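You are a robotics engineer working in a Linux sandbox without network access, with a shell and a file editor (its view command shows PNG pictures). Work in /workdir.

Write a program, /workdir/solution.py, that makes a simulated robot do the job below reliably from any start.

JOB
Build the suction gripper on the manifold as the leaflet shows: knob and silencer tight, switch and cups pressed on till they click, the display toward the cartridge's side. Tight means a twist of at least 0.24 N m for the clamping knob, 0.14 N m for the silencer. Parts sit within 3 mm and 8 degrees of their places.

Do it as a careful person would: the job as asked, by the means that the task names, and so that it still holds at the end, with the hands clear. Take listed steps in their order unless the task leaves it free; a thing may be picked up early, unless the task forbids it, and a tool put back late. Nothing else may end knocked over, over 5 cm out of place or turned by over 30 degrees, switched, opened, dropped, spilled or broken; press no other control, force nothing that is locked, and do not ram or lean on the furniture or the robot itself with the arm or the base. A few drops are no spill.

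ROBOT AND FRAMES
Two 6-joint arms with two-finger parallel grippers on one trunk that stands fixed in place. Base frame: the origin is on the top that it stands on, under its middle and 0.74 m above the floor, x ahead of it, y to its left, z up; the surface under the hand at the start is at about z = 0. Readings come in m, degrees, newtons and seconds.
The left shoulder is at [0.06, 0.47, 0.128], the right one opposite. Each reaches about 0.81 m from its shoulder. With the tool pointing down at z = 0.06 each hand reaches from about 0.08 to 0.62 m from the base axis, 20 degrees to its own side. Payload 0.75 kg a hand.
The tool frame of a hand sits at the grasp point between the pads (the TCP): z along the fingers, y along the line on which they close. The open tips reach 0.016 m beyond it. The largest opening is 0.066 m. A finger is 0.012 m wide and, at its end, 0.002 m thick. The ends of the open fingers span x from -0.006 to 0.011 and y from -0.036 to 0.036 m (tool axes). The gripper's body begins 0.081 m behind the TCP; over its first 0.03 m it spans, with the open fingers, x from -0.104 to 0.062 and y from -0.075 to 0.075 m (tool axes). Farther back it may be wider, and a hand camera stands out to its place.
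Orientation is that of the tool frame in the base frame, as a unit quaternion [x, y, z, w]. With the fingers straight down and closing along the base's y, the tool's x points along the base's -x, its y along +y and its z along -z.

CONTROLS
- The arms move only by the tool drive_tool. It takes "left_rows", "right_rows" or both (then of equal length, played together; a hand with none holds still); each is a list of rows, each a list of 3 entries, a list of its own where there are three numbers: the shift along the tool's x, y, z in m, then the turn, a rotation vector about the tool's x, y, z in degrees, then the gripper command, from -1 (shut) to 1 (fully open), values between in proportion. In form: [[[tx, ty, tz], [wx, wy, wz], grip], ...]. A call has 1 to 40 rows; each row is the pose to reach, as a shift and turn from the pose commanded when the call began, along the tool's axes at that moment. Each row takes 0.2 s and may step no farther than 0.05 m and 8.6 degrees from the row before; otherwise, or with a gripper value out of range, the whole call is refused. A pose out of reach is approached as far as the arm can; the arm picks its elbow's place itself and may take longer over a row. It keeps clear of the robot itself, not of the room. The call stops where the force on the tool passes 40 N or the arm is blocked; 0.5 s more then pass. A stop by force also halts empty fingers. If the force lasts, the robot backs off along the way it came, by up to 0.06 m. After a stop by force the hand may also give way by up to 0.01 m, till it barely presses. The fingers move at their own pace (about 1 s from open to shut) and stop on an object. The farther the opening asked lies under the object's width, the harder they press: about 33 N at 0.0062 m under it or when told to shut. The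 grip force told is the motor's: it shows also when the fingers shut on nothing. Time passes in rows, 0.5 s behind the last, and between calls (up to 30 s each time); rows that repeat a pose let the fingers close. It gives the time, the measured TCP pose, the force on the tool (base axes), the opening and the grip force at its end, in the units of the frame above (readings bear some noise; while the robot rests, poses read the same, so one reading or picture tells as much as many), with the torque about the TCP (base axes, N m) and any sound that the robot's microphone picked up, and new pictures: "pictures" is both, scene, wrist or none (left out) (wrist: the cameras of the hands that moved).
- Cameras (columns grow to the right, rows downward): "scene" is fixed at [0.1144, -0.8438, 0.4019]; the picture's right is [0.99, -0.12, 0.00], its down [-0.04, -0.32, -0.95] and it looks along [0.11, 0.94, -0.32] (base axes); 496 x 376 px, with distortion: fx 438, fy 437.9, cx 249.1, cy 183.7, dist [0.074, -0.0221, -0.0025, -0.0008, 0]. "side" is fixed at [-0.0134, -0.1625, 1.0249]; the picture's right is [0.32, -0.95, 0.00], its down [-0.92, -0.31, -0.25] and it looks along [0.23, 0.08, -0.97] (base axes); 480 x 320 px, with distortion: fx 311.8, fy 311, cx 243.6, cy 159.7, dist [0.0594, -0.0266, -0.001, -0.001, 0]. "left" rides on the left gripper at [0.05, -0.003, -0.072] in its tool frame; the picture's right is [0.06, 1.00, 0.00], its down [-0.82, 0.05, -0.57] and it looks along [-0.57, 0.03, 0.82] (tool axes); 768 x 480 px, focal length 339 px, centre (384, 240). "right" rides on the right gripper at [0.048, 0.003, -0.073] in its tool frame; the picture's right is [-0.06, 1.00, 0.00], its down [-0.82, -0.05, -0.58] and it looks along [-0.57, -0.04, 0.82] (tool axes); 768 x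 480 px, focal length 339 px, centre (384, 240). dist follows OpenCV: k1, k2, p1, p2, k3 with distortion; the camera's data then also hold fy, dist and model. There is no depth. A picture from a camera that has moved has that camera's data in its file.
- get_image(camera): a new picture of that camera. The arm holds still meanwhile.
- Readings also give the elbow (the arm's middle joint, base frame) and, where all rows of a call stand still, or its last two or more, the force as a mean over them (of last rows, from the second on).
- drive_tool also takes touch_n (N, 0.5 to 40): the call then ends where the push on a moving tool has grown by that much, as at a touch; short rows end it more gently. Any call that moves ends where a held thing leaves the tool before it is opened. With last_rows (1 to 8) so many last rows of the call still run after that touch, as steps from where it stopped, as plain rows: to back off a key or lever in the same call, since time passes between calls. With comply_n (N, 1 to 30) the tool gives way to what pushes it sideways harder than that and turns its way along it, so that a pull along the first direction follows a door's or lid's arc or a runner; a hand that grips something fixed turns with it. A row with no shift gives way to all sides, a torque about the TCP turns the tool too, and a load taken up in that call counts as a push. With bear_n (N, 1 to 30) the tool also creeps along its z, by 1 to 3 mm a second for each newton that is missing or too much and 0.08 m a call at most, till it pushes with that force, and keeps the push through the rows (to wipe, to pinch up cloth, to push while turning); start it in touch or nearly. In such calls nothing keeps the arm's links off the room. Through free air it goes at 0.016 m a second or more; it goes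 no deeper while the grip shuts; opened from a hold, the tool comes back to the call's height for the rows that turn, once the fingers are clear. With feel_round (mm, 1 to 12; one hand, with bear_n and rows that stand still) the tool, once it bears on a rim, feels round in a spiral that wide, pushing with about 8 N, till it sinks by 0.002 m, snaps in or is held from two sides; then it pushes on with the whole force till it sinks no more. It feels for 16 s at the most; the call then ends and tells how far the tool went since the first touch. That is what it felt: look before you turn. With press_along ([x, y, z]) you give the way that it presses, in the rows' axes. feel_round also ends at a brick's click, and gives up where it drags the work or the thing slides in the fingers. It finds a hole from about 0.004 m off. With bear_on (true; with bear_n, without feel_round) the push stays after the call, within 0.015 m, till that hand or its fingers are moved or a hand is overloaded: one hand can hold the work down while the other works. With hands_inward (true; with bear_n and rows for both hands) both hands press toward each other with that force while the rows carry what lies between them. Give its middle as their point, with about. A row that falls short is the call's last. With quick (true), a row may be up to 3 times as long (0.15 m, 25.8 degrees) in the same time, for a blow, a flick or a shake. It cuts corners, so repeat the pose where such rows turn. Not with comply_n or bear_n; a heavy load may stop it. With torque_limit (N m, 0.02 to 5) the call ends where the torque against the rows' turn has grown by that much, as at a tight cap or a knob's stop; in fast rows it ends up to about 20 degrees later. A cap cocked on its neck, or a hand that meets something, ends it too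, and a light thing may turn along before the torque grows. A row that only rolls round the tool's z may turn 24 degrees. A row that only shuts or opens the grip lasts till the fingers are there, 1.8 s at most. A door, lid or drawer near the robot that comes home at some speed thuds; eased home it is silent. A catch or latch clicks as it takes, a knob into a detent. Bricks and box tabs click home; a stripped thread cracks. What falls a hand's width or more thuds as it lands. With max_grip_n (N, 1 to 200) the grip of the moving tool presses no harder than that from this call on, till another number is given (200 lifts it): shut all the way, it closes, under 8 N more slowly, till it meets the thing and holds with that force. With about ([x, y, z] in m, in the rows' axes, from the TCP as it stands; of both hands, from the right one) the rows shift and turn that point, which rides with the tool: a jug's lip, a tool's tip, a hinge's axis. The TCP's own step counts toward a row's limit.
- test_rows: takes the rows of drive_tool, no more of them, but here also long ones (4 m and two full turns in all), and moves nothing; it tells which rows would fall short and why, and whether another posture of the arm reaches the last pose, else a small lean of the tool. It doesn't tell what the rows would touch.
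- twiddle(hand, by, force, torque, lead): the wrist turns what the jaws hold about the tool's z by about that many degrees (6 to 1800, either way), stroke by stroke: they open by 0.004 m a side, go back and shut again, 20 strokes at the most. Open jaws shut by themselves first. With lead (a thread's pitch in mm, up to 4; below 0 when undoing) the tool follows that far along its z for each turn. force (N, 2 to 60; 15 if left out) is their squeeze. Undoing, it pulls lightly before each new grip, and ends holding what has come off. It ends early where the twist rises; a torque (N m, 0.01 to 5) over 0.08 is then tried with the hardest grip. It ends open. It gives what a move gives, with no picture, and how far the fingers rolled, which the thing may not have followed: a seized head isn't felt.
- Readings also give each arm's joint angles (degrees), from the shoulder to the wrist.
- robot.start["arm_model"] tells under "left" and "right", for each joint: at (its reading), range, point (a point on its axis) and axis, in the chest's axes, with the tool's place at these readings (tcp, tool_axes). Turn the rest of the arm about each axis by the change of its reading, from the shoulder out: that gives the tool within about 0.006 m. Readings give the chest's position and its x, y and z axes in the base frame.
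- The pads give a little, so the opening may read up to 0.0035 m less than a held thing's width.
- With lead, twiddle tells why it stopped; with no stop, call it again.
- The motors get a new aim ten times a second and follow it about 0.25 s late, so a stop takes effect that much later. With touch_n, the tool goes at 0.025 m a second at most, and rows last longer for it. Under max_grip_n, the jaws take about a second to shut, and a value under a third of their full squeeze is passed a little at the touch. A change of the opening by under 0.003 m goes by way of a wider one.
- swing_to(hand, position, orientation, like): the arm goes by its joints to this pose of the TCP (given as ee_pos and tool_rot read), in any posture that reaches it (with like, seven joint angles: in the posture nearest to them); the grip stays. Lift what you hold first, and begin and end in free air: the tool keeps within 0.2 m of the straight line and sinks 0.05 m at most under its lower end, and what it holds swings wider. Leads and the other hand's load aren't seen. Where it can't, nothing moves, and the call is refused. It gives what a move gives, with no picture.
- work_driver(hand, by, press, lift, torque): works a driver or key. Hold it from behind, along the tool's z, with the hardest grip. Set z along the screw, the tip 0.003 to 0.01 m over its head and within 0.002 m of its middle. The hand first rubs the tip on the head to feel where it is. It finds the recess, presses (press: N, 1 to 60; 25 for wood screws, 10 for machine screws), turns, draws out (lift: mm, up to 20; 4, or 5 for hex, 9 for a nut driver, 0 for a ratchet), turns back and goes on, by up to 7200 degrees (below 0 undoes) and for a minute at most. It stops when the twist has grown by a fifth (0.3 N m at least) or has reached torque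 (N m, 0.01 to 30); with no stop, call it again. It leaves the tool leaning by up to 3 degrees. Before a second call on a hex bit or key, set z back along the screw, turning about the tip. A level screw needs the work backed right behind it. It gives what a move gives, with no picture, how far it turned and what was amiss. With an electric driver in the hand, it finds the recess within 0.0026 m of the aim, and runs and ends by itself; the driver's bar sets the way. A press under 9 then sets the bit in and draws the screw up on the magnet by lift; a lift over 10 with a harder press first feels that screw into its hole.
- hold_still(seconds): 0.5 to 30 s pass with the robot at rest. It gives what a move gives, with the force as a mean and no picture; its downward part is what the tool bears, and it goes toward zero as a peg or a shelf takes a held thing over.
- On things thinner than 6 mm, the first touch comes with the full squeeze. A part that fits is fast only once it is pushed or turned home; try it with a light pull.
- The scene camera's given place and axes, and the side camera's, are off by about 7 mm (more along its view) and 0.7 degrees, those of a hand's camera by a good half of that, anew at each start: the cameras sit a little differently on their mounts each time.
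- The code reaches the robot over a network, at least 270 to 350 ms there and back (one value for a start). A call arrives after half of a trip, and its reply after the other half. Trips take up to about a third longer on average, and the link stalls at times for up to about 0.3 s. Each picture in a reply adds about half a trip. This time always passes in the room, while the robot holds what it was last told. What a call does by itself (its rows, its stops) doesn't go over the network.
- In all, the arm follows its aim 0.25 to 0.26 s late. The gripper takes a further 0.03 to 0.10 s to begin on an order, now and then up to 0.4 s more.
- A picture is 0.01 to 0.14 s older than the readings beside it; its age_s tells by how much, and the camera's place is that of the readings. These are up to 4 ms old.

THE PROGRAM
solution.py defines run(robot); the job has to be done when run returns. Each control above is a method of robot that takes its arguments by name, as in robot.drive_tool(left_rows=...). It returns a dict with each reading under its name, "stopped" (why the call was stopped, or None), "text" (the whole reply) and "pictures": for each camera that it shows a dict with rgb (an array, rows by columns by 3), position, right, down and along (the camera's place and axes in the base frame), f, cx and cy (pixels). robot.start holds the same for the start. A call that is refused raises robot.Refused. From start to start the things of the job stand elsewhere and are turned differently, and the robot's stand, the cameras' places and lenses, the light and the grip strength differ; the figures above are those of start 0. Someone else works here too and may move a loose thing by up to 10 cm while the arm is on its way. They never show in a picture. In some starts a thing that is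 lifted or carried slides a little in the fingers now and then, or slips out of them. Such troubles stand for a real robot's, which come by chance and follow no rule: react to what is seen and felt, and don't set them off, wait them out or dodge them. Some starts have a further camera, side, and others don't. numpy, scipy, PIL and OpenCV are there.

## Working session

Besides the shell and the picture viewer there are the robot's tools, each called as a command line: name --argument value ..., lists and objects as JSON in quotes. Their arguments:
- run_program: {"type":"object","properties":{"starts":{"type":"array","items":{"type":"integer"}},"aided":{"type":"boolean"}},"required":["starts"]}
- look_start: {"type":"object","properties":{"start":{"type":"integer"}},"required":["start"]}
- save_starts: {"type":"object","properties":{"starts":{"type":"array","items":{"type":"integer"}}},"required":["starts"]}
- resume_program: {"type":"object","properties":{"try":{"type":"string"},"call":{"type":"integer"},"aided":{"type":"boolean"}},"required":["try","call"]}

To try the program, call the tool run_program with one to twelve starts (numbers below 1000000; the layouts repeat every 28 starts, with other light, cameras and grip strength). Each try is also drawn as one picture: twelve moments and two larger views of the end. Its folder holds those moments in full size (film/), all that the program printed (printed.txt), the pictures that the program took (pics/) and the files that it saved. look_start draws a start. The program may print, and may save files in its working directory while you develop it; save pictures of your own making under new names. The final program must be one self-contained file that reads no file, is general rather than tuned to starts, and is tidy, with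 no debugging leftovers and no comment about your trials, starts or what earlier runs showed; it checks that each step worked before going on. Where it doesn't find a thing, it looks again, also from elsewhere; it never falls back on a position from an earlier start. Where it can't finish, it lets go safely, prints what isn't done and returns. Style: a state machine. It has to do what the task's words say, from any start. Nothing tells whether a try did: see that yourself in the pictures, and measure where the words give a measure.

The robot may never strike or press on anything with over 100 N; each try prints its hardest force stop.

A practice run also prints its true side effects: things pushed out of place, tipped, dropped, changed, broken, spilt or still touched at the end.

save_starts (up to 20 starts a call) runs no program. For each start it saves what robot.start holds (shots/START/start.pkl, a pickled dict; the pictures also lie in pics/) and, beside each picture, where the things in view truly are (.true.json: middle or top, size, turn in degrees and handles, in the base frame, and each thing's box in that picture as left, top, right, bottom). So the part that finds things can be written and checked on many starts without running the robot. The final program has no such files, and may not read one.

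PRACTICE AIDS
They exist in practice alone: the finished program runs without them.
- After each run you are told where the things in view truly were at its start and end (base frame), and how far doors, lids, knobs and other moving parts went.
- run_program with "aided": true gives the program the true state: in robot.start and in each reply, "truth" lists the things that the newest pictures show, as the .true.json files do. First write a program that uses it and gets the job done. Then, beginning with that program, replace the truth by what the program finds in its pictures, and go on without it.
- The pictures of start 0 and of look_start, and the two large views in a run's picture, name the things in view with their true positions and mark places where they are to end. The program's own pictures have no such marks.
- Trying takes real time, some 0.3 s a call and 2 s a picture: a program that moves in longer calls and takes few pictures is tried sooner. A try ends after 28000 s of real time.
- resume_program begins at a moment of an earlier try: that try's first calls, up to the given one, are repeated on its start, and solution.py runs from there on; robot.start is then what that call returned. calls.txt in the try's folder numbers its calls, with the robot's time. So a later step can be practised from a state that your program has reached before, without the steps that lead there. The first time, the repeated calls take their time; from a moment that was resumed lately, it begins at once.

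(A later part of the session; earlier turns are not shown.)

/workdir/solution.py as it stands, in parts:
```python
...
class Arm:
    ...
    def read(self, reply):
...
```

```bash
cd /workdir && sed -n 900,1300p solution.py
```

```text
        for command in commands:
            band = self.friction(command)[1]
            self.pull = np.clip(self.pull + wrap(command - self.command) / band, -1, 1)
            self.command = command
        if reply["stopped"] or "out of reach" in reply["text"]:
            self.guess_command()
            if moved:
                raise Setback(f"the {self.side} arm stopped short")
        return reply

    def guess_command(self):
        """After the robot has changed its aim by itself, takes it to be where the tool is."""
        self.command = self.kinematics.solve(self.read_pose) - self.friction(self.joints)[0]
        self.pull, self.command_known = np.zeros(6), False

    def set_command(self):
        """In free air, gives the arm an absolute aim, from which later rows count."""
        command = self.commands_for([self.kinematics.within_reach(self.pose)])[0]
        pose = self.kinematics.forward(command)
        self.read(self.robot.swing_to(
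            hand=self.side, position=(pose[:3, 3] / 1000).tolist(),
            orientation=Rotation.from_matrix(pose[:3, :3]).as_quat().tolist(),
            like=np.insert(self.joints, 2, 0).tolist()))
        self.command, self.command_known = command, True

    def commands_for(self, poses):
        """The commands that make the tool truly pass through the given poses."""
        last, pull, commands = self.joints, self.pull, []
        for pose in poses:
            joints = self.kinematics.readings_for(pose)
            sag, band = self.friction(joints)
            pull = np.clip(pull + (joints - last) / 0.08, -1, 1)
            commands.append(joints - sag + pull * band)
            last = joints
        return commands

    def follow(self, poses, pace=40.0):
        """Moves the tool through true poses, by at most pace mm a row, easing in and out."""
        keys = [self.kinematics.forward(key) for key in [self.command, *self.commands_for(poses)]]
        steps = [to_twist(inverse(a) @ b) for a, b in zip(keys, keys[1:])]
        spans = [max(length(step[:3]) / pace, length(step[3:]) / 8, 1e-6) for step in steps]
        marks = np.r_[0, np.cumsum(spans)]
        speeds = np.r_[0.5, np.ones(int(marks[-1])), 0.4, 0.1]
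        rows = []
        for mark in np.cumsum(speeds) / speeds.sum() * marks[-1]:
            index = min(np.searchsorted(marks, mark) - 1, len(steps) - 1)
            share = (mark - marks[index]) / spans[index]
            rows.append(self.kinematics.solve(keys[index] @ from_twist(steps[index] * share)))
        for first in range(0, len(rows), 21):
            self.drive(rows[first:first + 21])

    def line(self, start, end):
        """Poses along a straight line, with the tool set as at its end wherever the arm can."""
        count = int(length(end[:3, 3] - start) / 15) + 1
        offsets = np.linspace(start - end[:3, 3], 0, count + 1)[1:]
        return [self.kinematics.within_reach(shift(*offset) @ end) for offset in offsets]

    def glide(self, pose, pace=15.0):
        self.follow(self.line(self.pose[:3, 3], pose), pace)

    def travel(self, pose):
        """Goes up, across at a height that clears everything, and down to the pose."""
        def raised(low):
            return shift(z=max(0, CLEAR - low[2, 3])) @ low

        way = self.line(self.pose[:3, 3], raised(self.pose))
        if not self.command_known:
            self.follow(way, 25)
            self.set_command()
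            way = [self.kinematics.within_reach(self.pose)]
        way += self.kinematics.sweep(way[-1], self.kinematics.within_reach(raised(pose)))
        self.follow(way + self.line(way[-1][:3, 3], pose))

    def step_for(self, move, point):
        """The change of the waist's, shoulder's and wrist's commands that moves a tool point."""
        chosen, step = [0, 1, 4], np.zeros(6)
        levers = self.kinematics.levers(self.joints, point)
        step[chosen] = np.linalg.solve(levers[chosen].T, move)
        slack = (np.sign(step) - self.pull) * self.friction(self.joints)[1]
        return np.where(abs(step) * length(levers) > 0.7, step + slack, 0)

    def steer(self, point, target, tolerance, tries=10, until=lambda: False):
        """Brings a point of the tool to a target, within a tolerance along each base axis.

        It moves the fewest and smoothest joints that will do, and notes by how much each one's
        command has to lead for it to move either way. That lead is capped, so a hand that has
        met something does not go on to press hard.
        """
        sag, band = self.friction(self.joints)
        lead, most = self.command - self.joints, 1.7 * band + 0.25
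        idle = np.clip(-sag, lead - band, lead + band)
        leads = lead + (np.array([[-1], [1]]) - self.pull) * band * 0.62
        for attempt in range(tries):
            miss = target - apply(self.pose, point)
            scale = np.multiply(tolerance, 1 + 0.12 * attempt)
            if length(miss / scale) < 1 or until():
                break
            levers = self.kinematics.levers(self.joints, point) / scale
            for chosen in self.STEERING:
                step = np.linalg.lstsq(levers[chosen].T, miss / scale)[0]
                if length(miss / scale - step @ levers[chosen]) < 0.65 and abs(step).max() < 1.3:
                    break
            before, command, ways = self.joints, self.command.copy(), np.sign(step)
            used = (step > 0).astype(int), chosen
            command[chosen] = before[chosen] + leads[used] + step * min(0.85, 8 / length(miss))
            self.ramp(command - self.command, 1)
            gain, lead = (self.joints - before)[chosen] * ways, (self.command - self.joints)[chosen]
            stuck = gain < 0.04
            self.pull[chosen] = np.where(stuck, self.pull[chosen], ways)
            leads[used] = lead + stuck * ways * band[chosen] * 0.12
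            idle[chosen] = np.where(gain < -0.25, lead, idle[chosen])
            leads = np.clip(leads, idle - most, idle + most)
        return target - apply(self.pose, point)

    def relax(self, force=np.zeros(3)):
        """Aims the joints at the middle of their friction, so a shaken hand stays in its place."""
        command = self.joints - self.friction(self.joints)[0] + self.strain_for(force, np.zeros(3))
        self.ramp(command - self.command, 2)
        self.pull = np.zeros(6)

    def strain_for(self, force, point):
        """The change of the commands that makes a point of the tool push with a force."""
        torque = np.degrees(self.kinematics.levers(self.joints, point) @ force) / 1000
        return torque * (self.SOFTNESS + np.r_[0, self.kinematics.calibration[6:10], 0])

    def ramp(self, change, rows):
        self.drive([self.command + change * share for share in np.linspace(0, 1, rows + 1)[1:]])

    @property
    def rolled(self):
        return self.kinematics.sign * self.command[5]

    def roll(self, angle, step, **options):
        """Rolls the wrist clockwise by an angle; tells whether the call was stopped."""
        rows = [[[0, 0, 0], [0, 0, float(part)], float(2 * self.gap / OPEN - 1)]
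                for part in np.linspace(0, angle, int(abs(angle) / step) + 2)[1:]]
        reply = self.robot.drive_tool(**{self.side + "_rows": rows}, **options)
        self.read(reply)
        self.command = np.r_[self.command[:5], self.command[5] + self.kinematics.sign * angle]
        if reply["stopped"]:
            self.guess_command()
        return bool(reply["stopped"])

    def grip(self, gap, **options):
        self.gap = gap
        self.drive([self.command] * 2, **options)

    def look(self):
        return View(self, self.drive([self.command], pictures="wrist")["pictures"][self.side])


# ---------------------------------------------------------------- what stands where

CELL = 2.0
TABLE = (-160, -650, 0) + np.dstack([*np.mgrid[:450, :650] * CELL, np.zeros((450, 650))])


def table_cells(points):
    cells = ((points[..., :2] - TABLE[0, 0, :2]) / CELL + 0.5).astype(np.int32)
    return np.clip(cells, 0, np.array(TABLE.shape[:2], np.int32) - 1)


def table_colour(views):
    ground = TABLE[130:330:4, 100:550:4]
    pixels = [view.sample(view.smooth, ground)[view.sample(np.uint8(view.clear), ground) > 0]
              for view in views]
    return np.float32(np.median(np.concatenate(pixels), 0))


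class Thing:
    """A part; seat is the number of the seat that it is mounted on, or None while it is loose."""

    def __init__(self, kind, pose):
        self.kind, self.pose, self.seat = kind, pose, None
        self.side_known = kind is not SWITCH

    @property
    def middle(self):
        return apply(self.pose, self.kind.shape.middle)


class Scene:
    """What is known about the table."""

    def __init__(self, arms):
        self.calibration, self.things, self.failures = Calibration(arms), [], []
        self.leaflet, self.clutter = np.zeros((2, *TABLE.shape[:2]))
        self.fixtures = [(Shape([cone(0, 110, 52, 52, DARK), cone(0, 400, 30, 30)]), np.eye(4))]
        self.in_reach = np.zeros(TABLE.shape[:2], bool)
        for arm in arms:
            foot = shift(*arm.kinematics.shoulder[:2])
            base = [cone(0, 14, 108, 108, DARK), cone(0, 200, 70, 70, DARK),
                    box((-220, 0), (-108, 108), (0, 14), DARK)]
            self.fixtures.append((Shape(base), foot))
            self.in_reach |= (length(TABLE - foot[:3, 3]) < 700) & (abs(TABLE[..., 1]) < 590)

    @property
    def manifold(self):
        return self.calibration.manifold

    def seat(self, kind, number):
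        cross = kind in (PLUNGER, CUP) and self.mounted(CROSS, 0)
        frame = cross.pose @ inverse(CROSS.seats[0]) if cross else self.manifold
        return frame @ kind.seats[number]

    def mounted(self, kind, number):
        return next((t for t in self.things if t.kind is kind and t.seat == number), None)

    def loose(self, kind=None):
        return [t for t in self.things if t.seat is None and kind in (None, t.kind)]

    def open_seats(self):
        return [(kind, number) for kind in KINDS for number in range(len(kind.seats))
                if not self.mounted(kind, number)]

    def missing(self):
        """The kinds of which fewer parts are known than the build needs."""
        return [kind for kind in KINDS
                if sum(thing.kind is kind for thing in self.things) < len(kind.seats)]

    def solids(self, *without):
        things = [(t.kind.shape, t.pose) for t in self.things if t not in without]
        return things + self.fixtures + ([] if MANIFOLD in without else [(MANIFOLD, self.manifold)])

    def reserved(self):
        """The space that the rest of the build will take up, the cartridge's way in too."""
        solids = [(kind.shape, self.seat(kind, number)) for kind, number in self.open_seats()]
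        if not self.mounted(CARTRIDGE, 0):
            solids.append((Shape([box((-150, -32), (-32, 32), (0, 50))]), self.manifold))
        return solids

    def shares(self, views, level, colours, *without):
        """For each cell at a level, the share of the views that show one of the colours there."""
        ground = TABLE + Z_AXIS * level
        votes, total = np.zeros((2, *TABLE.shape[:2]), np.float32)
        for view in views:
            known = view.outline(self.solids(*without), 3)
            colours_seen = np.maximum(view.colours, known * HIDDEN)
            seen = view.sample(colours_seen, ground, cv2.INTER_NEAREST, HIDDEN)
            weight = (seen != HIDDEN) * (300 / length(ground - view.eye)) ** 4
            votes += weight * np.isin(seen, colours)
            total += weight
        return votes / (total + 0.05)

    def map_borders(self, views):
        """Maps the table's edge behind the robot, and the leaflet behind the manifold."""
        covered = np.uint8(self.shares(views, 0, range(WOOD)) > 0.6)
        floor, leaflet = (cv2.morphologyEx(covered * side, cv2.MORPH_OPEN, np.ones((21, 51)))
                          for side in (TABLE[..., 0] < 0, TABLE[..., 0] > self.manifold[0, 3] + 60))
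        self.in_reach &= cv2.dilate(floor, disc(5)) == 0
        self.leaflet = np.minimum(np.cumsum(np.maximum.accumulate(leaflet), 0) * CELL * 1.9, 270)
        if leaflet.any():
            hull = TABLE[tuple(cv2.convexHull(np.argwhere(leaflet).astype(np.int32))[:, 0].T)]
            self.fixtures.append((Shape([Piece(np.r_[hull, hull + Z_AXIS], WHITE)]), np.eye(4)))

    def map_clutter(self, views):
        """Maps the holders, and whatever else is low and no known part."""
        covered = self.shares(views, 14, range(WOOD)) > 0.6
        self.clutter = cv2.morphologyEx(np.uint8(covered), cv2.MORPH_OPEN, disc(4)) * 17.0

    def search(self, views, floor=0.0):
        """Looks in some views for the parts that are missing, on the table or on the manifold."""
        for colour in sorted({kind.shape.colours[0] for kind in self.missing()}):
            kinds = [kind for kind in self.missing() if kind.shape.colours[0] == colour]
            finds = []
            for spot in self.spots(views, colour, min(kind.shape.radius for kind in kinds), floor):
                if len(near := self.nearest_views(views, spot + Z_AXIS * 15)) > 1:
                    things = [self.examine(kind, spot, near) for kind in kinds]
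                    finds += [(rating, thing, near) for thing in things
                              if (rating := self.sight(thing, near, 4))]
            for _, thing, near in sorted(finds, key=lambda find: -find[0]):
                is_new = all(length(thing.middle - known.middle) > 12 for known in self.things)
                if is_new and thing.kind in self.missing() and self.sight(thing, near, 4):
                    self.things.append(self.best_rest(thing.kind, thing.pose, near, floor))

    def spots(self, views, colour, radius, floor):
        """The places on a floor where the views agree most on a small patch of a colour."""
        levels = (18, 40, 62) if colour == WHITE and not floor else (floor + 10,)
        bearers = (MANIFOLD, self.mounted(CARTRIDGE, 0), self.mounted(CROSS, 0)) if floor else ()
        shares = np.mean([self.shares(views, level, [colour], *bearers) for level in levels], 0)
        patch, around = (cv2.GaussianBlur(shares, (0, 0), radius / CELL / n) for n in (4, 1))
        area = length(TABLE - self.manifold[:3, 3]) < 85 if floor else self.in_reach
        cells = peaks((patch - around) * area * (self.leaflet < 10), 0.04, 9)
        return TABLE[tuple(cells[:12].T)] + Z_AXIS * floor

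    def search_seat(self, views):
        """Looks whether a missing part has stayed on the seat that it was meant for."""
        kind, number = self.open_seats()[0]
        if kind in self.missing():
            seat = self.seat(kind, number)
            near = self.nearest_views(views, apply(seat, kind.pinch + Z_AXIS * 10))
            fits = [self.fit(Thing(kind, seat @ shift(z=height)), near)
                    for height in range(1, kind.depth + 1, 3)]
            fit = max(fits, key=lambda fit: fit.quality)
            if (fit.quality > 0.48 and fit.count > 50
                    and Match(near, kind.shape, [fit.pose], 2).merit > 0):
                self.things.append(Thing(kind, fit.pose))

    def nearest_views(self, views, point):
        solids = self.solids()
        near = sorted([view for view in views if length(view.eye - point) < 600],
                      key=lambda view: length(view.eye - point))
        points = point + np.r_[heading(np.arange(4) * 90) * 12, [Z_AXIS * 12]]
        return list(itertools.islice((v for v in near if v.sees(points, solids).sum() > 2), 4))

    def examine(self, kind, spot, views):
        """The best guess at a part that rests in any way near a spot, maybe on a low thing."""
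        match = Match(views[:3], kind.shape, shift(*spot) @ kind.lies, 24, self.solids())
        poses = [shift(z=lift) @ match.pose for lift in (0, 7, 15)]
        return Thing(kind, Match(views, kind.shape, poses, 10, self.solids()).pose)

    def best_rest(self, kind, pose, views, floor):
        """Weighs the ways in which a found part may rest, on a floor or on a low thing."""
        thing = Thing(kind, pose)
        spot, rated = shift(*thing.middle[:2], floor), [(self.sight(thing, views, 4) - 0.25, thing)]
        for number, rest in enumerate(kind.rests[:4]):
            lies = kind.lies[length(kind.lies[:, 2] - rest[2]) < 0.01]
            end_for_end = lies[:, :2, 2] @ pose[:2, 2] < -1e-6
            for group in filter(len, (lies[~end_for_end], lies[end_for_end])):
                match = Match(views[:3], kind.shape, spot @ group, 32, self.solids())
                for lift in (0, 7, 15):
                    thing = Thing(kind, shift(z=lift) @ match.pose)
                    rating = self.sight(thing, views, 8) - lift / 80 - 0.08 * (number > 0)
                    if rating > 1.55:
                        return thing
                    rated.append((rating, thing))
        return max(rated, key=lambda pair: pair[0])[1]

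    def fit(self, thing, views):
        return Fit(views, thing.kind.shape, thing.pose, shift(*thing.middle),
                   (2, 2, 2, 0.3, 0.3, 1), self.solids(thing))

    def sight(self, thing, views, reach):
        """Corrects a loose thing's pose by some views; tells how well they show it, if at all."""
        shape, others = thing.kind.shape, self.solids(thing)
        upright = abs(thing.pose[2, 2]) > 0.97
        yaws = [0] if upright and thing.kind.is_round else [0, -6, 6]
        poses = [turned_about(thing.pose, thing.middle, Z_AXIS * yaw) for yaw in yaws]
        match = Match(views, shape, poses, reach, others)
        plain = match.merit > (0.45 if shape.colours[0] in (WHITE, DARK) else 0.25)
        pose = match.pose if plain else thing.pose
        tilt = 0.3 if len(views) == 1 or upright and thing.kind is not CROSS else 3
        fit = Fit(views, shape, pose, shift(*apply(pose, shape.middle)),
                  (3, 3, 1.5, tilt, tilt, max(yaws) + 0.1), others, (6, 4, 3, 2))
        sharp = fit.quality > 0.55 and fit.count > 40 * len(views)
        if not (sharp or plain and fit.quality > (0.4 if len(views) == 1 else 0.25)):
            return 0
        thing.pose = fit.pose
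        return max(match.merit, 0) + fit.quality

    def find_display(self, switch, views):
        """Turns the switch's pose so that the display lies on the face that shows green."""
        ys, zs = np.meshgrid(np.arange(-7, 8), [28, 30, 32, 34, 14, 16, 18, 20])
        evidence = np.array([0.0, -0.3, 0.0, -0.3])
        for quarter, view in itertools.product(range(4), views):
            pose = switch.pose @ turn(z=90 * quarter)
            patch = apply(pose, np.dstack([0 * ys - 13.8 + quarter % 2 * 2, ys, zs]))
            facing = unit(patch[0, 7] - view.eye) @ pose[:3, 0]
            if facing > 0.15 and view.sees(patch.reshape(-1, 3), self.solids(switch)).all():
                green = np.log(view.sample(view.smooth, patch) + 12.0) @ (-1, 2, -1)
                contrast = (green[:4].mean() - green[4:].mean()) / 0.09 - 1
                evidence[quarter] += facing * np.clip(contrast, -1, 2)
        switch.pose = switch.pose @ turn(z=90 * evidence.argmax())
        switch.side_known = evidence.max() > np.sort(evidence)[-2] + 0.28

    def see_seat(self, kind, number, view):
        """Where a view shows a seat, going by the manifold or by the part that bears it."""
        bearer = (self.mounted(PLUNGER, number) if kind is CUP else
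                  self.mounted(CROSS, 0) if kind in (KNOB, PLUNGER) else None)
        shape, pose = (bearer.kind.shape, bearer.pose) if bearer else (MANIFOLD, self.manifold)
        seat, others = self.seat(kind, number), self.solids(bearer or MANIFOLD)
        mouth = shift(*apply(seat, Z_AXIS * kind.depth))
        offsets = [np.zeros(3), *heading(np.arange(4) * 90) * 2]
        fits = [Fit([view], shape, shift(*offset) @ pose, mouth, (2, 2, 0.5, 0.3, 0.3, 1), others,
                    (8, 5, 3, 2)) for offset in offsets]
        fit = max(fits, key=lambda fit: fit.quality - length((fit.pose - pose)[:3, 3]) / 40)
        return fit.pose @ inverse(pose) @ seat if fit.quality > 0.45 else seat

    def see_cross(self, view):
        """Notes how far the cross plate has turned within its play on the boss."""
        cross = self.mounted(CROSS, 0)
        fit = Fit([view], CROSS.shape, cross.pose, cross.pose, (2, 2, 1, 0.3, 0.3, 3),
                  self.solids(cross), (10, 8, 5, 3, 2))
        if fit.quality > 0.6 and fit.count > 60:
            cross.pose = cross.pose @ turn(z=fit.twist[5])

    def seat_shows(self, thing, view):
        """Whether a view shows a mounted part where it belongs; None if it cannot tell."""
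        fit = self.fit(thing, [view])
        return None if fit.count < 25 else bool(fit.quality > 0.48 and length(fit.twist[:3]) < 4.5)


# ---------------------------------------------------------------- planning


class Terrain:
    """A map of how high things stand on the table, which rates the room round a hand."""

    MARGINS = ((1, 40.0), (3, 3.0), (6, 0.7))

    def __init__(self, scene, solids):
```

```bash
cd /workdir && sed -n 1300,1620p solution.py
```

```text
    def __init__(self, scene, solids):
        self.failures = scene.failures
        self.heights = np.float32(np.maximum(scene.clutter, scene.leaflet))
        self.heights[self.heights == 0] = -50
        for shape, pose in solids:
            for piece in shape.pieces:
                corners = apply(pose, piece.corners)
                inside = np.zeros(self.heights.shape, np.uint8)
                inside = fill_hull(inside, table_cells(corners)[:, ::-1], 1) > 0
                self.heights[inside] = np.maximum(self.heights[inside], corners[:, 2].max())
        self.grown = [cv2.dilate(self.heights, disc(size)) + size - 1 for size, _ in self.MARGINS]

    def crowding(self, poses, points):
        """For each tool pose, a cost for how near the given points of the hand come to things."""
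        points = apply_each(poses, points)
        cells, heights = table_cells(points), points[..., 2]
        return sum(price * np.any(heights < grown[cells[..., 0], cells[..., 1]], 1)
                   for grown, (_, price) in zip(self.grown, self.MARGINS))

    def bad_luck(self, poses):
        """For each tool pose, a cost for the setbacks that were met in much the same pose."""
        return sum(6.0 * (length(poses[:, :3, 3] - failure[:3, 3]) < 30)
                   * (np.sum(poses[:, :3, :3] * failure[:3, :3], (1, 2)) > 2.8)
                   for failure in self.failures)

    def room(self):
        """For each cell the distance to the nearest thing."""
        free = (self.heights < 0).astype(np.uint8)
        return cv2.distanceTransform(free, cv2.DIST_L2, 5) * CELL


def hand_points(gap):
    """Points on the fingers, and on the body and camera of a hand."""
    fingers = [(x, sign * (gap / 2 + y), z) for sign in (1, -1)
               for z, low, high, thick in np.linspace((16, -1.6, 8, 2), (-50, -27, 23, 30), 12)
               for x in np.linspace(low, high, 4) for y in (thick / 5, thick)]
    body = itertools.product(np.linspace(-104, 62, 11), np.linspace(-75, 75, 9), (-81, -111))
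    camera = itertools.product((40, 55, 70), (-24, -8, 8, 24), (-60, -85))
    wrist = [heading(angle) * 55 - Z_AXIS * z for angle in range(0, 360, 45) for z in (150, 200)]
    return np.array(fingers), np.array([*body, *camera, *wrist])


class Stance:
    """A pose of a part, with the cost of holding it there for each arm and grasp."""

    PLAY = 14.0

    def __init__(self, kind, pose, arms, terrain, mounting=False):
        self.kind, self.pose = kind, pose
        tools = (pose @ kind.spins)[None] @ kind.grasps[:, None]
        fingers, body = hand_points(kind.widths.max() + self.PLAY)
        lowest = [(tools[..., 2, :3] @ points.T).min(-1) + tools[..., 2, 3]
                  for points in (fingers, body)]
        floor = min(0, apply(pose, kind.shape.corners)[:, 2].min())
        allowed = (lowest[0] > floor + 1) & (lowest[1] > floor + 8) & (tools[..., 2, 2] < -0.5)
        if mounting:
            allowed &= np.isfinite(kind.mount_costs)[:, None]
        else:
            allowed &= abs(tools[..., 2, 1]) < 0.3
        tools, points = tools[allowed], np.r_[fingers, body]
        leeway = shift(*pose[:2, 2] * (kind.depth + 10 if mounting else 0), 8)
        strains = np.array([self.strain(arm, tools, leeway @ tools, mounting)
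                            + self.cramp(arm, tools, points) for arm in arms])
        reached = np.isfinite(strains).any(0)
        if reached.any():
            strains[:, reached] += terrain.crowding(tools[reached], points)
        costs = np.full((len(arms), *allowed.shape), np.inf)
        costs[:, allowed] = (strains + terrain.bad_luck(tools) + (1 + tools[:, 2, 2]) * 2
                             + abs(tools[:, 2, 1]) * 3)
        self.spin = costs.argmin(2)
        self.costs = costs.min(2) + kind.grasp_costs + (kind.mount_costs if mounting else 0)

    def strain(self, arm, tools, lifted, mounting):
        """How awkward tool poses are for an arm: near a limit, stretched out or folded tight."""
        kinematics, joints = arm.kinematics, arm.kinematics.solve(tools)
        margins = np.minimum(kinematics.margin(tools), kinematics.margin(lifted))
        care = 1.5 if not mounting else 10 if self.kind.torque else 5
        return (np.where(margins > 0, np.maximum(0, 10 - margins) / 10, np.inf)
                + care * (np.maximum(0, 42 - joints[:, 2]) / 18) ** 2
                + (joints[:, 5] / (100 if mounting else 200)) ** 2)

    def cramp(self, arm, tools, points):
        """A cost for coming near the box round an arm's foot, which the robot will not enter."""
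        foot = arm.kinematics.shoulder * (1, 1, 0)
        if length(self.pose[:3, 3] - foot) > 380:
            return 0
        room = (abs(apply_each(tools, points) - foot) - (105, 105, 84)).max(2).min(1)
        return (np.maximum(0, 18 - room) / 2.5) ** 2

    def part_pose(self, arm, grasp):
        return self.pose @ self.kind.spins[self.spin[arm, grasp]]


class Move:
    """One pick and place: an arm takes a thing by a grasp to a goal, a seat or a free spot."""

    def __init__(self, thing, arms, start, end, seat=None):
        costs = start.costs + end.costs
        arm, grasp = np.unravel_index(costs.argmin(), costs.shape)
        self.thing, self.arm, self.seat, self.cost = thing, arms[arm], seat, costs.min()
        self.kind, self.width = thing.kind, thing.kind.widths[grasp]
        self.origin, self.goal = start.part_pose(arm, grasp), end.part_pose(arm, grasp)
        self.spin = inverse(thing.pose) @ self.origin
        self.held = inverse(thing.kind.grasps[grasp])
        self.holding, self.tries, self.turned = False, 0, 0

    @property
    def grasp_pose(self):
        return self.thing.pose @ self.spin @ inverse(self.held)

    @property
    def pinch(self):
        return apply(self.held, self.kind.pinch)

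    @property
    def foot(self):
        return self.held[:3, 3]

    @property
    def way(self):
        return Z_AXIS if self.seat is None else self.goal[:3, 2]

    @property
    def depth(self):
        return 0 if self.seat is None else self.kind.depth

    @property
    def is_begun(self):
        """Whether the part was left on its seat, so that it only has to be brought home."""
        miss = to_twist(inverse(self.goal) @ self.origin)
        return (self.seat is not None and length(miss[:2]) < 3.5 and miss[2] < self.depth + 1
                and length(miss[3:5 if self.kind.is_round else 6]) < 10)

    def tool_at(self, height):
        """The tool's pose that holds the part so far short of its goal."""
        return shift(*self.way * height) @ self.goal @ inverse(self.held)


class Planner:
    """Finds the next move that brings a part toward its seat, by way of the table if need be."""

    DETOUR = 7.0

    def __init__(self, arms, scene):
        self.arms, self.scene = arms, scene

    def stance(self, thing, pose, solids, mounting=False):
        return Stance(thing.kind, pose, self.arms, Terrain(self.scene, solids), mounting)

    def next_move(self, thing, seat, may_mount=True):
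        """The cheapest move, or None if no hand can do any."""
        solids = self.scene.solids(thing)
        start = self.stance(thing, thing.pose, solids)
        end = self.stance(thing, self.scene.seat(thing.kind, seat), solids, True)
        moves = [Move(thing, self.arms, start, end, seat)] if may_mount else []
        if not any(move.cost < self.DETOUR + start.costs.min() + end.costs.min() for move in moves):
            moves.append(self.detour(thing, start, end))
        return min((move for move in moves if move and np.isfinite(move.cost)),
                   key=lambda move: move.cost, default=None)

    def detour(self, thing, start, end):
        """The first move on the cheapest way over stops on free spots of the table."""
        kind = thing.kind
        terrain = Terrain(self.scene, self.scene.solids(thing) + self.scene.reserved())
        rests = [rest for rest in kind.rests
                 if rest is kind.rests[0] or rest[2, 2] > thing.pose[2, 2] - 0.5]
        stops = [Stance(kind, shift(*spot) @ turn(z=yaw) @ rest, self.arms, terrain)
                 for spot in self.free_spots(kind, terrain) for rest in rests
                 for yaw in ([0] if kind.is_round and abs(rest[2, 2]) > 0.9 else range(0, 360, 60))]
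        if not stops:
            return None
        costs = np.array([stop.costs.ravel() for stop in stops])
        links = np.array([(costs + row).min(1) for row in costs]) + self.DETOUR
        ahead = (costs + end.costs.ravel()).min(1)
        for _ in range(2):
            ahead = np.minimum(ahead, (links + ahead).min(1))
        totals = (costs + start.costs.ravel()).min(1) + self.DETOUR + ahead
        move = Move(thing, self.arms, start, stops[totals.argmin()])
        move.cost = totals.min()
        return move

    def free_spots(self, kind, terrain, count=8):
        room = terrain.room() - kind.shape.radius
        x, y = TABLE[..., 0], TABLE[..., 1]
        merit = np.minimum(room, 35) - abs(y) / 25 - abs(x - 220) / 25 + 100
        merit[(room < 8) | (x < 110) | (x > 420) | (abs(y) > 380)] = 0
        spots = []
        while len(spots) < count and merit.max() > 0:
            spots.append(TABLE[np.unravel_index(merit.argmax(), merit.shape)])
            merit[length(TABLE - spots[-1]) < 90] = 0
        return spots

    def in_the_way(self, thing):
        """Whether a loose part blocks the build, or could hardly be picked beside it."""
        solids, reserved = self.scene.solids(thing), self.scene.reserved()
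        cells = table_cells(apply(thing.pose, thing.kind.shape.corners))
        if (Terrain(self.scene, reserved).grown[-1][cells[:, 0], cells[:, 1]] > 40).any():
            return length(thing.middle - self.scene.manifold[:3, 3]) < 180
        return (length(thing.middle - self.scene.manifold[:3, 3]) < 220
                and self.stance(thing, thing.pose, solids + reserved).costs.min()
                > self.stance(thing, thing.pose, solids).costs.min() + 2.5)


# ---------------------------------------------------------------- the state machine


class Job:
    """Each state is a method that does one step, checks it, and returns the next state."""

    SURVEY = ((540, 50, -90), (460, 70, 45), (300, 70, -45), (180, 120, -45), (180, 80, 45),
              (160, 30, 0), (220, 20, -45), (420, 20, 45), (380, 10, 45), (380, -10, 90))
    ROUND_MANIFOLD = ((230, 0, 30), (200, -60, 10), (190, -120, 0), (210, -45, 35), (190, 0, 0),
                      (210, 45, 35), (190, 60, 5), (190, 120, 0))
    ROUND_SWITCH = [(230, yaw, 25) for yaw in (0, 70, 140, 105, -70, -105, -140)]
    PATIENCE, TWIST_ALLOWANCE, DITHER = 7, 0.14, (0, 0, -1.4, 1.4)

    def __init__(self, robot):
        self.robot = robot
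        self.arms = [Arm(robot, side) for side in MIRROR]
        self.scene = Scene(self.arms)
        self.planner = Planner(self.arms, self.scene)
        self.arm, self.move, self.lost, self.views = None, None, None, []
        self.surveys = self.setbacks = self.moves = 0

    def run(self):
        state = self.survey
        while state:
            try:
                state = state()
            except (Setback, self.robot.Refused) as setback:
                print(f"Setback: {setback}.")
                self.setbacks += 1
                state = self.recover if self.setbacks < self.PATIENCE + 5 else None
        for kind, number in self.scene.open_seats():
            print(f"Not done: {kind.name} {number + 1} of {len(kind.seats)} is not mounted.")

    # -- looking round

    def use(self, arm):
        """Makes an arm the working one, and parks the other on its own side."""
        if self.arm is not arm:
            other = self.arms[1 - self.arms.index(arm)]
            other.travel(self.overhead(other, 300, 0))
        self.arm, arm.command_known = arm, False

    def overhead(self, arm, radius, azimuth, yaw=0):
        kinematics = arm.kinematics
        x, y, _ = kinematics.shoulder + heading(kinematics.sign * azimuth) * radius
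        return kinematics.within_reach(tool_pose((x, y, 230), kinematics.sign * (azimuth + yaw)))

    def look_at(self, target, viewpoints):
        """Yields pictures of a target, clear of the fingers, from the viewpoints in reach."""
        kinematics = self.arm.kinematics
        azimuth = bearing(target - kinematics.shoulder)
        terrain, hand = Terrain(self.scene, self.scene.solids()), np.concatenate(hand_points(OPEN))
        for distance, yaw, pitch in viewpoints:
            pose = (tool_pose(target, azimuth + yaw, pitch) @ turn(y=-22) @ shift(z=-distance)
                    @ turn(y=22) @ shift(-48, 0, 73))
            for lean in range(0, 60, 2):
                leaned = turned_about(pose, target, -lean * heading(azimuth + 90))
                leaned[2, 3] = max(leaned[2, 3], 150)
                if (kinematics.margin(leaned) > 1 and leaned[2, 2] < -0.7
                        and terrain.crowding(leaned[None], hand) == 0):
                    self.arm.travel(leaned)
                    yield self.arm.look()
                    break

    def survey(self):
        """Both hands take pictures of the whole table, from other angles at each new try."""
        self.views = []
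        for arm in self.arms:
            self.use(arm)
            arm.gap = OPEN
            for radius, azimuth, yaw in self.SURVEY:
                arm.travel(self.overhead(arm, radius, azimuth, wrap(yaw + 80 * self.surveys, 240)))
                self.views.append(arm.look())
        self.surveys += 1
        return self.search if self.arm.wood is not None else self.calibrate

    def calibrate(self):
        scene, calibration = self.scene, self.scene.calibration
        for arm in self.arms:
            fits = {view: fit_fingers(view) for view in self.views if view.arm is arm}
            calibration.add_fingers(*max(fits.items(), key=lambda item: item[1].quality))
        calibration.solve()
        for view in self.views:
            view.place()
            if fit := spot_manifold(view):
                calibration.add_manifold(view, fit)
        if not calibration.sightings:
            return self.survey if self.surveys < 3 else self.finish
        calibration.solve()
        for arm in reversed(self.arms):
            self.use(arm)
            for view in self.look_at(apply(scene.manifold, Z_AXIS * TOP), self.ROUND_MANIFOLD):
                self.views.append(view)
                fit = fit_manifold(view, scene.manifold, reaches=(14, 10, 6, 4, 3, 2.5))
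                if fit.quality > 0.62 or (fit := spot_manifold(view)):
                    calibration.add_manifold(view, fit)
                    calibration.solve()
        for view in self.views:
            view.place()
        for arm in self.arms:
            arm.wood = table_colour([view for view in self.views if view.arm is arm])
        scene.map_borders(self.views)
        return self.search

    def search(self):
        self.scene.search(self.views)
        self.scene.search_seat(self.views)
        self.scene.map_clutter(self.views)
        if not self.scene.missing():
            self.surveys = 0
        return self.choose

    def look_near(self):
        """Looks for a lost thing round the place where it last was."""
        place, self.lost = self.lost.middle * (1, 1, 0), None
        views = list(self.look_at(place, [(300, yaw, 0) for yaw in (-130, -45, 45, 130)]))
        self.scene.search(views)
        self.scene.search_seat(views)
```

```bash
cd /workdir && sed -n 1620,1945p solution.py
```

```text
        self.scene.search_seat(views)
        self.scene.search(views, TOP)
        return self.choose

    def inspect(self):
        """Looks at the switch from the side until its display shows; failing that, moves it."""
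        switch, views = self.scene.loose(SWITCH)[0], []
        self.use(min(self.arms, key=lambda arm: length(arm.kinematics.shoulder - switch.middle)))
        for view in self.look_at(switch.middle, self.ROUND_SWITCH):
            if self.scene.sight(switch, [view], 12):
                views.append(view)
                self.scene.find_display(switch, views)
                if switch.side_known and len(views) > 1:
                    return self.choose
        switch.side_known = False
        self.move = views and self.planner.next_move(switch, 0, may_mount=False)
        if not self.move:
            self.forget(switch, "did not show its display")
        return self.reach

    def choose(self):
        """Plans the next move, in the order of the leaflet."""
        scene, planner, self.move = self.scene, self.planner, None
        if not scene.open_seats():
            return self.review
        kind, number = scene.open_seats()[0]
        if self.setbacks < self.PATIENCE and scene.missing():
            if self.surveys < (2 if scene.loose(kind) else 4):
                return self.survey
        if self.setbacks >= self.PATIENCE or self.moves > 70 or not scene.loose(kind):
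            return self.finish
        if not all(thing.side_known for thing in scene.loose(kind)):
            return self.inspect
        clearings = (planner.next_move(thing, 0, may_mount=False) for thing in scene.loose()
                     if thing.kind is not kind and not scene.mounted(CROSS, 0)
                     and planner.in_the_way(thing))
        moves = (planner.next_move(thing, number) for thing in scene.loose(kind))
        self.move = next(filter(None, clearings), None) or min(
            filter(None, moves), key=lambda move: (not move.is_begun, move.cost), default=None)
        if not self.move:
            self.forget(scene.loose(kind)[0], "lies where no hand can take it")
        return self.reach

    # -- picking and carrying

    def sighted(self, reach):
        """Looks at the thing that is to be picked; forgets it if it is no longer there."""
        if not self.scene.sight(self.move.thing, [self.arm.look()], reach):
            self.forget(self.move.thing, "is not where it was")

    def reach(self):
        move, arm, thing = self.move, self.move.arm, self.move.thing
        self.use(arm)
        self.moves += 1
        arm.gap = OPEN
        arm.travel(shift(z=25) @ move.grasp_pose @ shift(z=-55))
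        self.sighted(16)
        top = apply(thing.pose, move.kind.shape.corners)[:, 2].max()
        above = shift(z=top + 22 - move.grasp_pose[2, 3])
        arm.grip(move.width + Stance.PLAY)
        arm.glide(above @ move.grasp_pose)
        self.sighted(8)
        arm.steer(move.pinch, apply(above @ move.grasp_pose, move.pinch), (2, 2, 4))
        return self.grasp

    def grasp(self):
        move, arm, thing = self.move, self.arm, self.move.thing
        arm.glide(shift(z=3) @ move.grasp_pose, 10)
        self.sighted(5)
        arm.steer(move.pinch, apply(move.grasp_pose, move.pinch), (0.9, 0.9, 1.3))
        move.origin = thing.pose @ move.spin
        move.held = inverse(arm.pose) @ move.origin
        axis = move.held[:3, 2]
        move.held = turned_about(move.held, move.pinch, rotation_between(axis, axis * (1, 0, 1)))
        move.held[1, 3] -= move.pinch[1]
        arm.heard = ""
        arm.grip(0, max_grip_n=200)
        if not -4.5 < arm.opening - move.width < 1:
            raise Setback(f"the fingers did not close well on the {move.kind.name}")
        move.holding = True
        if move.is_begun:
            self.aim()
            return self.tighten if move.kind.torque else self.insert
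        self.find_held(arm.look())
        return self.carry

    def find_held(self, view):
        """Sees how the part sits in the fingers, in which it may have slid."""
        move = self.move
        if view.opening < move.width / 2:
            raise Setback(f"the {move.kind.name} slipped out of the fingers")
        fit = fit_held(view, move.kind, view.tool @ move.held)
        if fit.quality > 0.4:
            move.held = inverse(view.tool) @ fit.pose
        move.thing.pose = view.tool @ move.held

    def carry(self):
        move, arm = self.move, self.arm
        arm.glide(shift(z=25) @ arm.pose, 10)
        arm.travel(move.tool_at(move.depth + 25))
        return self.set_down if move.seat is None else self.align

    def set_down(self):
        move, arm = self.move, self.arm
        self.find_held(arm.look())
        arm.glide(move.tool_at(5), 8)
        arm.steer(move.foot, move.goal[:3, 3] - Z_AXIS * 0.7, (5, 5, 0.9), tries=3)
        move.thing.pose = shift(*(apply(arm.pose, move.foot) - move.goal[:3, 3])[:2]) @ move.goal
        return self.release

    # -- mounting

    def aim(self):
        """Sees the held part and its seat in one picture."""
        move, view = self.move, self.arm.look()
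        self.find_held(view)
        seat = self.scene.see_seat(move.kind, move.seat, view)
        spin = bearing((inverse(seat) @ move.goal)[:3, 0])
        move.goal = seat @ turn(z=spin if move.kind.is_round else 90 * round(spin / 90))

    def align(self):
        """Brings the held part in line with its seat, just short of touching it."""
        move, arm, way = self.move, self.arm, abs(self.move.way)
        self.aim()
        arm.glide(move.tool_at(move.depth + 8), 6)
        arm.steer(move.foot, apply(move.goal, Z_AXIS * (move.depth + 7)), 1.2 + 1.5 * way)
        self.aim()
        least_sure = unit(np.cross(arm.pose[:3, 1], move.way))
        target = apply(move.goal, Z_AXIS * (move.depth + 3.5))
        target += least_sure * self.DITHER[move.tries]
        for tolerance in (0.9, 1.2, 2):
            arm.steer(move.foot, target, 0.5 + 1.2 * way, tries=12, until=self.on_thread)
            arm.relax()
            miss = (target - apply(arm.pose, move.foot)) * (1 - way)
            if length(miss) < tolerance or self.on_thread():
                return self.insert
        raise Setback(f"the {move.kind.name} did not come in line with its seat")


    def height(self):
        """How far the held part is from its seat, along its way in."""
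        return apply(inverse(self.move.goal) @ self.arm.pose, self.move.foot)[2]

    def on_thread(self):
        """Whether the held part has a thread and has dipped into its mate."""
        return self.move.kind.torque and self.height() < self.move.depth - 0.8

    def push(self, distance, force, rows=3):
        """Sends the held part on toward its seat, and adds a force to that."""
        arm, foot, way = self.arm, self.move.foot, -self.move.goal[:3, 2]
        change = arm.step_for(way * distance, foot) + arm.strain_for(way * force, foot)
        arm.ramp(change, rows)

    def wiggle(self, force):
        """Pushes the part's foot round to all sides, so that it slips off a rim."""
        move, arm = self.move, self.arm
        ways = heading(np.arange(10) * 45.0) @ move.goal[:3, :3].T
        strains = [arm.strain_for(way * force, move.foot) for way in ways]
        arm.drive([*(arm.command + strains), arm.command])

    def insert(self):
        """Sets the part into the mouth of its seat, with a light push."""
        kind = self.move.kind
        entered = kind.depth - (0.8 if kind.torque else 3.5)
        self.push(max(0, self.height() - kind.depth + 6), 2, 3)
        for force in (2.5, 4, 5.5):
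            if self.height() > entered and "snap" not in self.arm.heard:
                self.wiggle(force)
        if self.height() > entered + 1 and "snap" not in self.arm.heard:
            raise Setback(f"the {kind.name} did not find its way in")
        return self.screw if kind.torque else self.slide if kind is CARTRIDGE else self.press

    def slide(self):
        """Slides the cartridge along its bore, shaking it free where it jams."""
        move, arm, jams = self.move, self.arm, 0
        while (before := self.height()) > 4:
            target = move.tool_at(max(0, before - 12))
            change = arm.kinematics.readings_for(target) - arm.kinematics.readings_for(arm.pose)
            arm.ramp(change * (0.5 if jams else 1), 3)
            if self.height() > before - 2:
                self.wiggle(5)
            jams = jams + 1 if self.height() > before - 2 else 0
            if jams > 3:
                raise Setback("the cartridge jammed in its bore")
        return self.press

    def press(self):
        """Presses the part home, harder step by step, and checks how deep it sits."""
        arm, kind = self.arm, self.move.kind
        if kind is not CARTRIDGE:
            self.push(kind.depth - 6, 0, 2)
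        for _ in range(round(kind.force / 5)):
            if "snap" in arm.heard:
                break
            self.push(0, 5, 2)
            if "snap" not in arm.heard and (kind.clicks or self.height() > 2):
                self.wiggle(3)
        if "snap" not in arm.heard if kind.clicks else kind.force and self.height() > 4:
            raise Setback(f"the {kind.name} did not go home")
        return self.release

    def screw(self):
        """Turns the part by one stroke, a short one if the wrist's axis is not the screw's."""
        move, arm = self.move, self.arm
        if move.turned > 2100:
            raise Setback(f"the {move.kind.name} did not get tight")
        in_line = angle_between(-arm.pose[:3, 2], move.way) < 4 and abs(move.pinch[0]) < 3
        stroke = min(280 if in_line else 100 if move.turned else 45, 140 - arm.rolled)
        arm.relax(-1.5 * move.way)
        snug = arm.roll(stroke, 8, torque_limit=0.12)
        self.regrip(-105 if snug else -140)
        move.turned += max(stroke, 45)
        return self.tighten if snug else self.screw

    def regrip(self, roll):
        """Lets go of a part on its thread, rolls the wrist back and takes it on its axis."""
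        move, arm, kind = self.move, self.arm, self.move.kind
        arm.grip(move.width + Stance.PLAY)
        arm.roll(roll - arm.rolled, 23)
        move.held, target = inverse(kind.grasps[kind.pitches == 0][0]), kind.pinch + Z_AXIS * 2
        if not move.turned or arm.joints[2] < STEADY_ELBOW - 3:
            upright = turn(*rotation_between(-arm.pose[:3, 2], move.way)) @ arm.pose
            arm.glide(shift(*apply(move.goal, target) - apply(upright, move.pinch)) @ upright)
        arm.steer(move.pinch, apply(move.goal, target), (0.9, 0.9, 2.2))
        arm.grip(0)
        if arm.opening < move.width - 6:
            raise Setback(f"the {kind.name} has left its thread")

    def tighten(self):
        """Turns on in small steps till the wrist shows the twist and an allowance for friction."""
        arm, twists = self.arm, [0.0, 0.0]
        arm.relax()
        for _ in range(18):
            arm.roll(2.5, 3)
            twists.append(arm.twist)
            if np.mean(twists[-3:]) > self.move.kind.torque + self.TWIST_ALLOWANCE:
                return self.release
            if len(twists) > 8 and np.mean(twists[-6:]) < 0.11:
                break
        return self.screw

    def release(self):
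        move, arm, thing = self.move, self.arm, self.move.thing
        if move.seat is not None:
            thing.seat, thing.pose = move.seat, self.scene.seat(move.kind, move.seat)
        move.holding = False
        arm.relax()
        arm.grip(move.width + Stance.PLAY)
        arm.glide(shift(z=65) @ arm.pose)
        return self.check

    def check(self):
        """Looks whether the part has stayed where it was put, in doubt from more sides."""
        thing = self.move.thing
        self.arm.grip(OPEN)
        if thing.seat is None:
            self.sighted(12)
        else:
            view = self.arm.look()
            if self.scene.mounted(CROSS, 0):
                self.scene.see_cross(view)
            if not self.scene.seat_shows(thing, view):
                self.verify([thing])
            self.setbacks = 0
        return self.choose

    def verify(self, things):
        """Looks at the build from several sides, and forgets a part that is not in its seat."""
        top, verdicts = apply(self.scene.manifold, Z_AXIS * 80), []
        for view in self.look_at(top, [(260, yaw, 30) for yaw in (-50, 0, 50)]):
            verdicts.append([self.scene.seat_shows(thing, view) for thing in things])
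        for thing, verdict in zip(things, zip(*verdicts)):
            if False in verdict and True not in verdict:
                self.forget(thing, "is not in its seat")

    # -- setbacks and the end

    def forget(self, thing, reason):
        self.scene.things.remove(thing)
        self.lost = thing
        raise Setback(f"the {thing.kind.name} {reason}")

    def recover(self):
        """Tries again with a part that is still held; else lifts the empty hand clear."""
        move, arm = self.move, self.arm
        arm.grip(arm.gap)
        if move and move.holding and arm.gap == 0 and arm.opening > 4 and move.tries < 6:
            move.tries += 1
            return self.back_out
        if move and move.holding:
            move.thing.pose, move.holding, self.lost = arm.pose @ move.held, False, move.thing
            self.scene.things.remove(move.thing)
        elif move and move.thing in self.scene.loose():
            self.scene.failures.append(move.grasp_pose)
        arm.grip(max(arm.opening, move.width + Stance.PLAY if move else OPEN))
        arm.travel(shift(z=max(0, CLEAR - arm.pose[2, 3])) @ arm.pose)
        arm.gap = OPEN
        return self.look_near if self.lost else self.choose

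    def back_out(self):
        """Draws the part off its seat, for a new try or to put it back, unless its thread holds."""
        move, arm = self.move, self.arm
        move.turned = 0
        if length(apply(arm.pose, move.foot) - move.goal[:3, 3]) < move.depth + 20:
            if move.kind.torque and move.seat is not None:
                arm.steer(move.foot, apply(move.goal, Z_AXIS * (move.depth + 6)), 2.5, tries=4)
                self.find_held(arm.look())
                if self.height() < move.depth:
                    self.regrip(-140)
                    return self.screw
            arm.glide(shift(*move.way * (move.depth + 15 - self.height())) @ arm.pose, 8)
        if move.tries >= len(self.DITHER) and move.goal is not move.origin:
            self.scene.failures.append(move.tool_at(0))
            move.goal, move.seat = move.origin, None
        return self.carry

    def review(self):
        self.verify(self.scene.things)
        return self.finish

    def finish(self):
        self.arm.travel(self.overhead(self.arm, 300, 0))


def run(robot):
    Job(robot).run()
```

```bash
cd /workdir && grep -n "#dbg" src/*.py | cut -c1-170; head -5 dev/harness.py; cat dev/ed.py; python3 - <<'E'
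import ast,re,collections
s=open('solution.py').read(); t=ast.parse(s)
words=collections.Counter(re.findall(r'[A-Za-z_]\w*',s))
loads=collections.Counter()
for n in ast.walk(t):
    if isinstance(n,ast.Name) and isinstance(n.ctx,ast.Load): loads[n.id]+=1
    if isinstance(n,ast.Attribute) and isinstance(n.ctx,ast.Load): loads[n.attr]+=1
for n in ast.walk(t):
    nm=None
    if isinstance(n,(ast.FunctionDef,ast.ClassDef)): nm=n.name
    elif isinstance(n,ast.Name) and isinstance(n.ctx,ast.Store): nm=n.id
    elif isinstance(n,ast.Attribute) and isinstance(n.ctx,ast.Store): nm=n.attr
    elif isinstance(n,ast.alias): nm=n.asname or n.name
    if nm and not loads[nm] and nm not in('_','__init__'): print('unused',nm,getattr(n,'lineno',0))
for f in ast.walk(t):
    if isinstance(f,ast.FunctionDef):
        L={n.id for n in ast.walk(f) if isinstance(n,ast.Name) and isinstance(n.ctx,ast.Load)}
        for a in [a.arg for a in f.args.args]+[n.id for n in ast.walk(f) if isinstance(n,ast.Name) and isinstance(n.ctx,ast.Store)]:
            if a not in L and a not in('_','self'): print('local unused',f.name,a)
E
```

```text
src/p5_arm.py:35:        self.force = np.array(reply[side + "_wrist_force"])  #dbg
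src/p5_arm.py:62:        note('drive', side=self.side, command=self.command, known=self.command_known, pose=self.pose, joints=self.joints, pull=self.pull)  #dbg
src/p5_arm.py:154:            say('  steer', miss, self.pull[:5])  #dbg
src/p5_arm.py:201:        say('  roll', angle, self.kinematics.sign * self.joints[5], self.pose[:3, 3], 'T', self.twist, 'F', self.force, self.opening)  #dbg
src/p6_scene.py:121:                say('  find', thing.kind.name, _, thing.middle)  #dbg
src/p6_scene.py:145:            say('seat search', kind.name, fit.quality, fit.count, near and Match(near, kind.shape, [fit.pose], 2).merit)  #dbg
src/p6_scene.py:196:        len(views) == 1 and say('sight', thing.kind.name, match.merit, fit.quality, fit.count, apply(match.pose, shape.middle) - thing.middle, fit.twi
src/p6_scene.py:197:        len(views) == 1 and note('view', tag='sight', things=[(thing.kind.name, fit.pose)])  #dbg
src/p6_scene.py:218:        say('display', evidence)  #dbg
src/p6_scene.py:231:        say('base', fit.quality, fit.count, to_twist(inverse(mouth) @ fit.pose @ inverse(pose) @ mouth), np.array([f.quality for f in fits]))  #dbg
src/p6_scene.py:232:        note('view', tag='base', things=[(bearer.kind.name if bearer else 'manifold', fit.pose)])  #dbg
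src/p6_scene.py:240:        say('cross', fit.quality, fit.count, fit.twist)  #dbg
src/p6_scene.py:247:        say('in seat', thing.kind.name, fit.quality, fit.count, fit.twist)  #dbg
src/p6_scene.py:248:        note('view', tag='check', things=[(thing.kind.name, fit.pose)])  #dbg
src/p7_plan.py:114:        self.info = thing.kind.pitches[grasp], grasp, start.costs[arm, grasp], end.costs[arm, grasp]  #dbg
src/p8_job.py:24:        state = getattr(self, 'first', state)  #dbg
src/p8_job.py:26:            checkpoint(self, state)  #dbg
src/p8_job.py:31:                say('SETBACK', setback)  #dbg
src/p8_job.py:77:                note('view', tag='survey')  #dbg
src/p8_job.py:91:        say('spotted', [s[0].side for s in calibration.sightings])  #dbg
src/p8_job.py:98:                note('view', tag='calib')  #dbg
src/p8_job.py:104:        say('calibrated', [s[0].side[0] for s in calibration.sightings], calibration.place, np.array([length(m) for m, _ in calibration.equations()]).ro
src/p8_job.py:105:        note('cal', place=calibration.place, cal=[a.kinematics.calibration for a in self.arms], mount=[a.mount for a in self.arms])  #dbg
src/p8_job.py:117:        TRUE_COMPARE(self.scene)  #dbg
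src/p8_job.py:129:        TRUE_COMPARE(self.scene)  #dbg
src/p8_job.py:169:        say('PLAN', self.move.thing.kind.name, self.move.arm.side, 'seat', self.move.seat, 'cost', self.move.cost, np.array(self.move.info), 'from', sel
src/p8_job.py:206:        say('gripped', arm.opening, move.width)  #dbg
src/p8_job.py:222:        say('held', fit.quality, fit.count, to_twist(shift(*-move.pinch) @ inverse(view.tool) @ fit.pose @ inverse(move.held) @ shift(*move.pinch)), 'op
src/p8_job.py:223:        note('view', tag='held', things=[(move.kind.name, fit.pose)], prior=view.tool @ move.held)  #dbg
src/p8_job.py:227:        TRUE_REPORT(self.scene, move.thing)  #dbg
src/p8_job.py:266:            self.report('aligned')  #dbg
src/p8_job.py:272:    def report(self, text):  #dbg
src/p8_job.py:273:        say(text, to_twist(inverse(self.move.goal) @ self.arm.pose @ self.move.held), 'F', self.arm.force, 'open', self.arm.opening)  #dbg
src/p8_job.py:288:        self.report('pushed %.1f %.1f' % (distance, force))  #dbg
src/p8_job.py:296:        self.report('wiggled')  #dbg
src/p8_job.py:317:            self.report('slid')  #dbg
src/p8_job.py:364:        say('  regrip', arm.opening, angle_between(-arm.pose[:3, 2], move.way))  #dbg
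src/p8_job.py:372:        _S['log'].truth and (arm.look(), say('YAW', [t['yaw'] for t in true_things(self.move.kind.name)]))  #dbg
src/p8_job.py:377:                say('TIGHT', self.move.kind.name, np.array(twists), self.move.turned)  #dbg
src/p8_job.py:389:        self.report('eased')  #dbg
src/p8_job.py:391:        self.report('let go')  #dbg
src/p8_job.py:408:        TRUE_REPORT(self.scene, thing)  #dbg
import pickle as _pk, time as _time, traceback as _tb
np.set_printoptions(precision=2, suppress=True, linewidth=220)
_S = {'log': None, 'notes': None, 'txt': None, 't': 0, 't0': _time.time()}
class _Log:
    def __init__(s, robot):
def sub(f,a,b,n=1):
    f='/workdir/src/'+f if '/' not in f else f
    s=open(f).read(); assert a in s,(f,a); open(f,'w').write(s.replace(a,b) if n==0 else s.replace(a,b,n))
def between(f,a,b,new):
    "replace from the start of a up to the start of b (None: end of file)"
    f='/workdir/src/'+f if '/' not in f else f
    s=open(f).read(); i=s.index(a); j=len(s) if b is None else s.index(b,i+1); open(f,'w').write(s[:i]+new+s[j:])
unused re 9
unused X_AXIS 19
```

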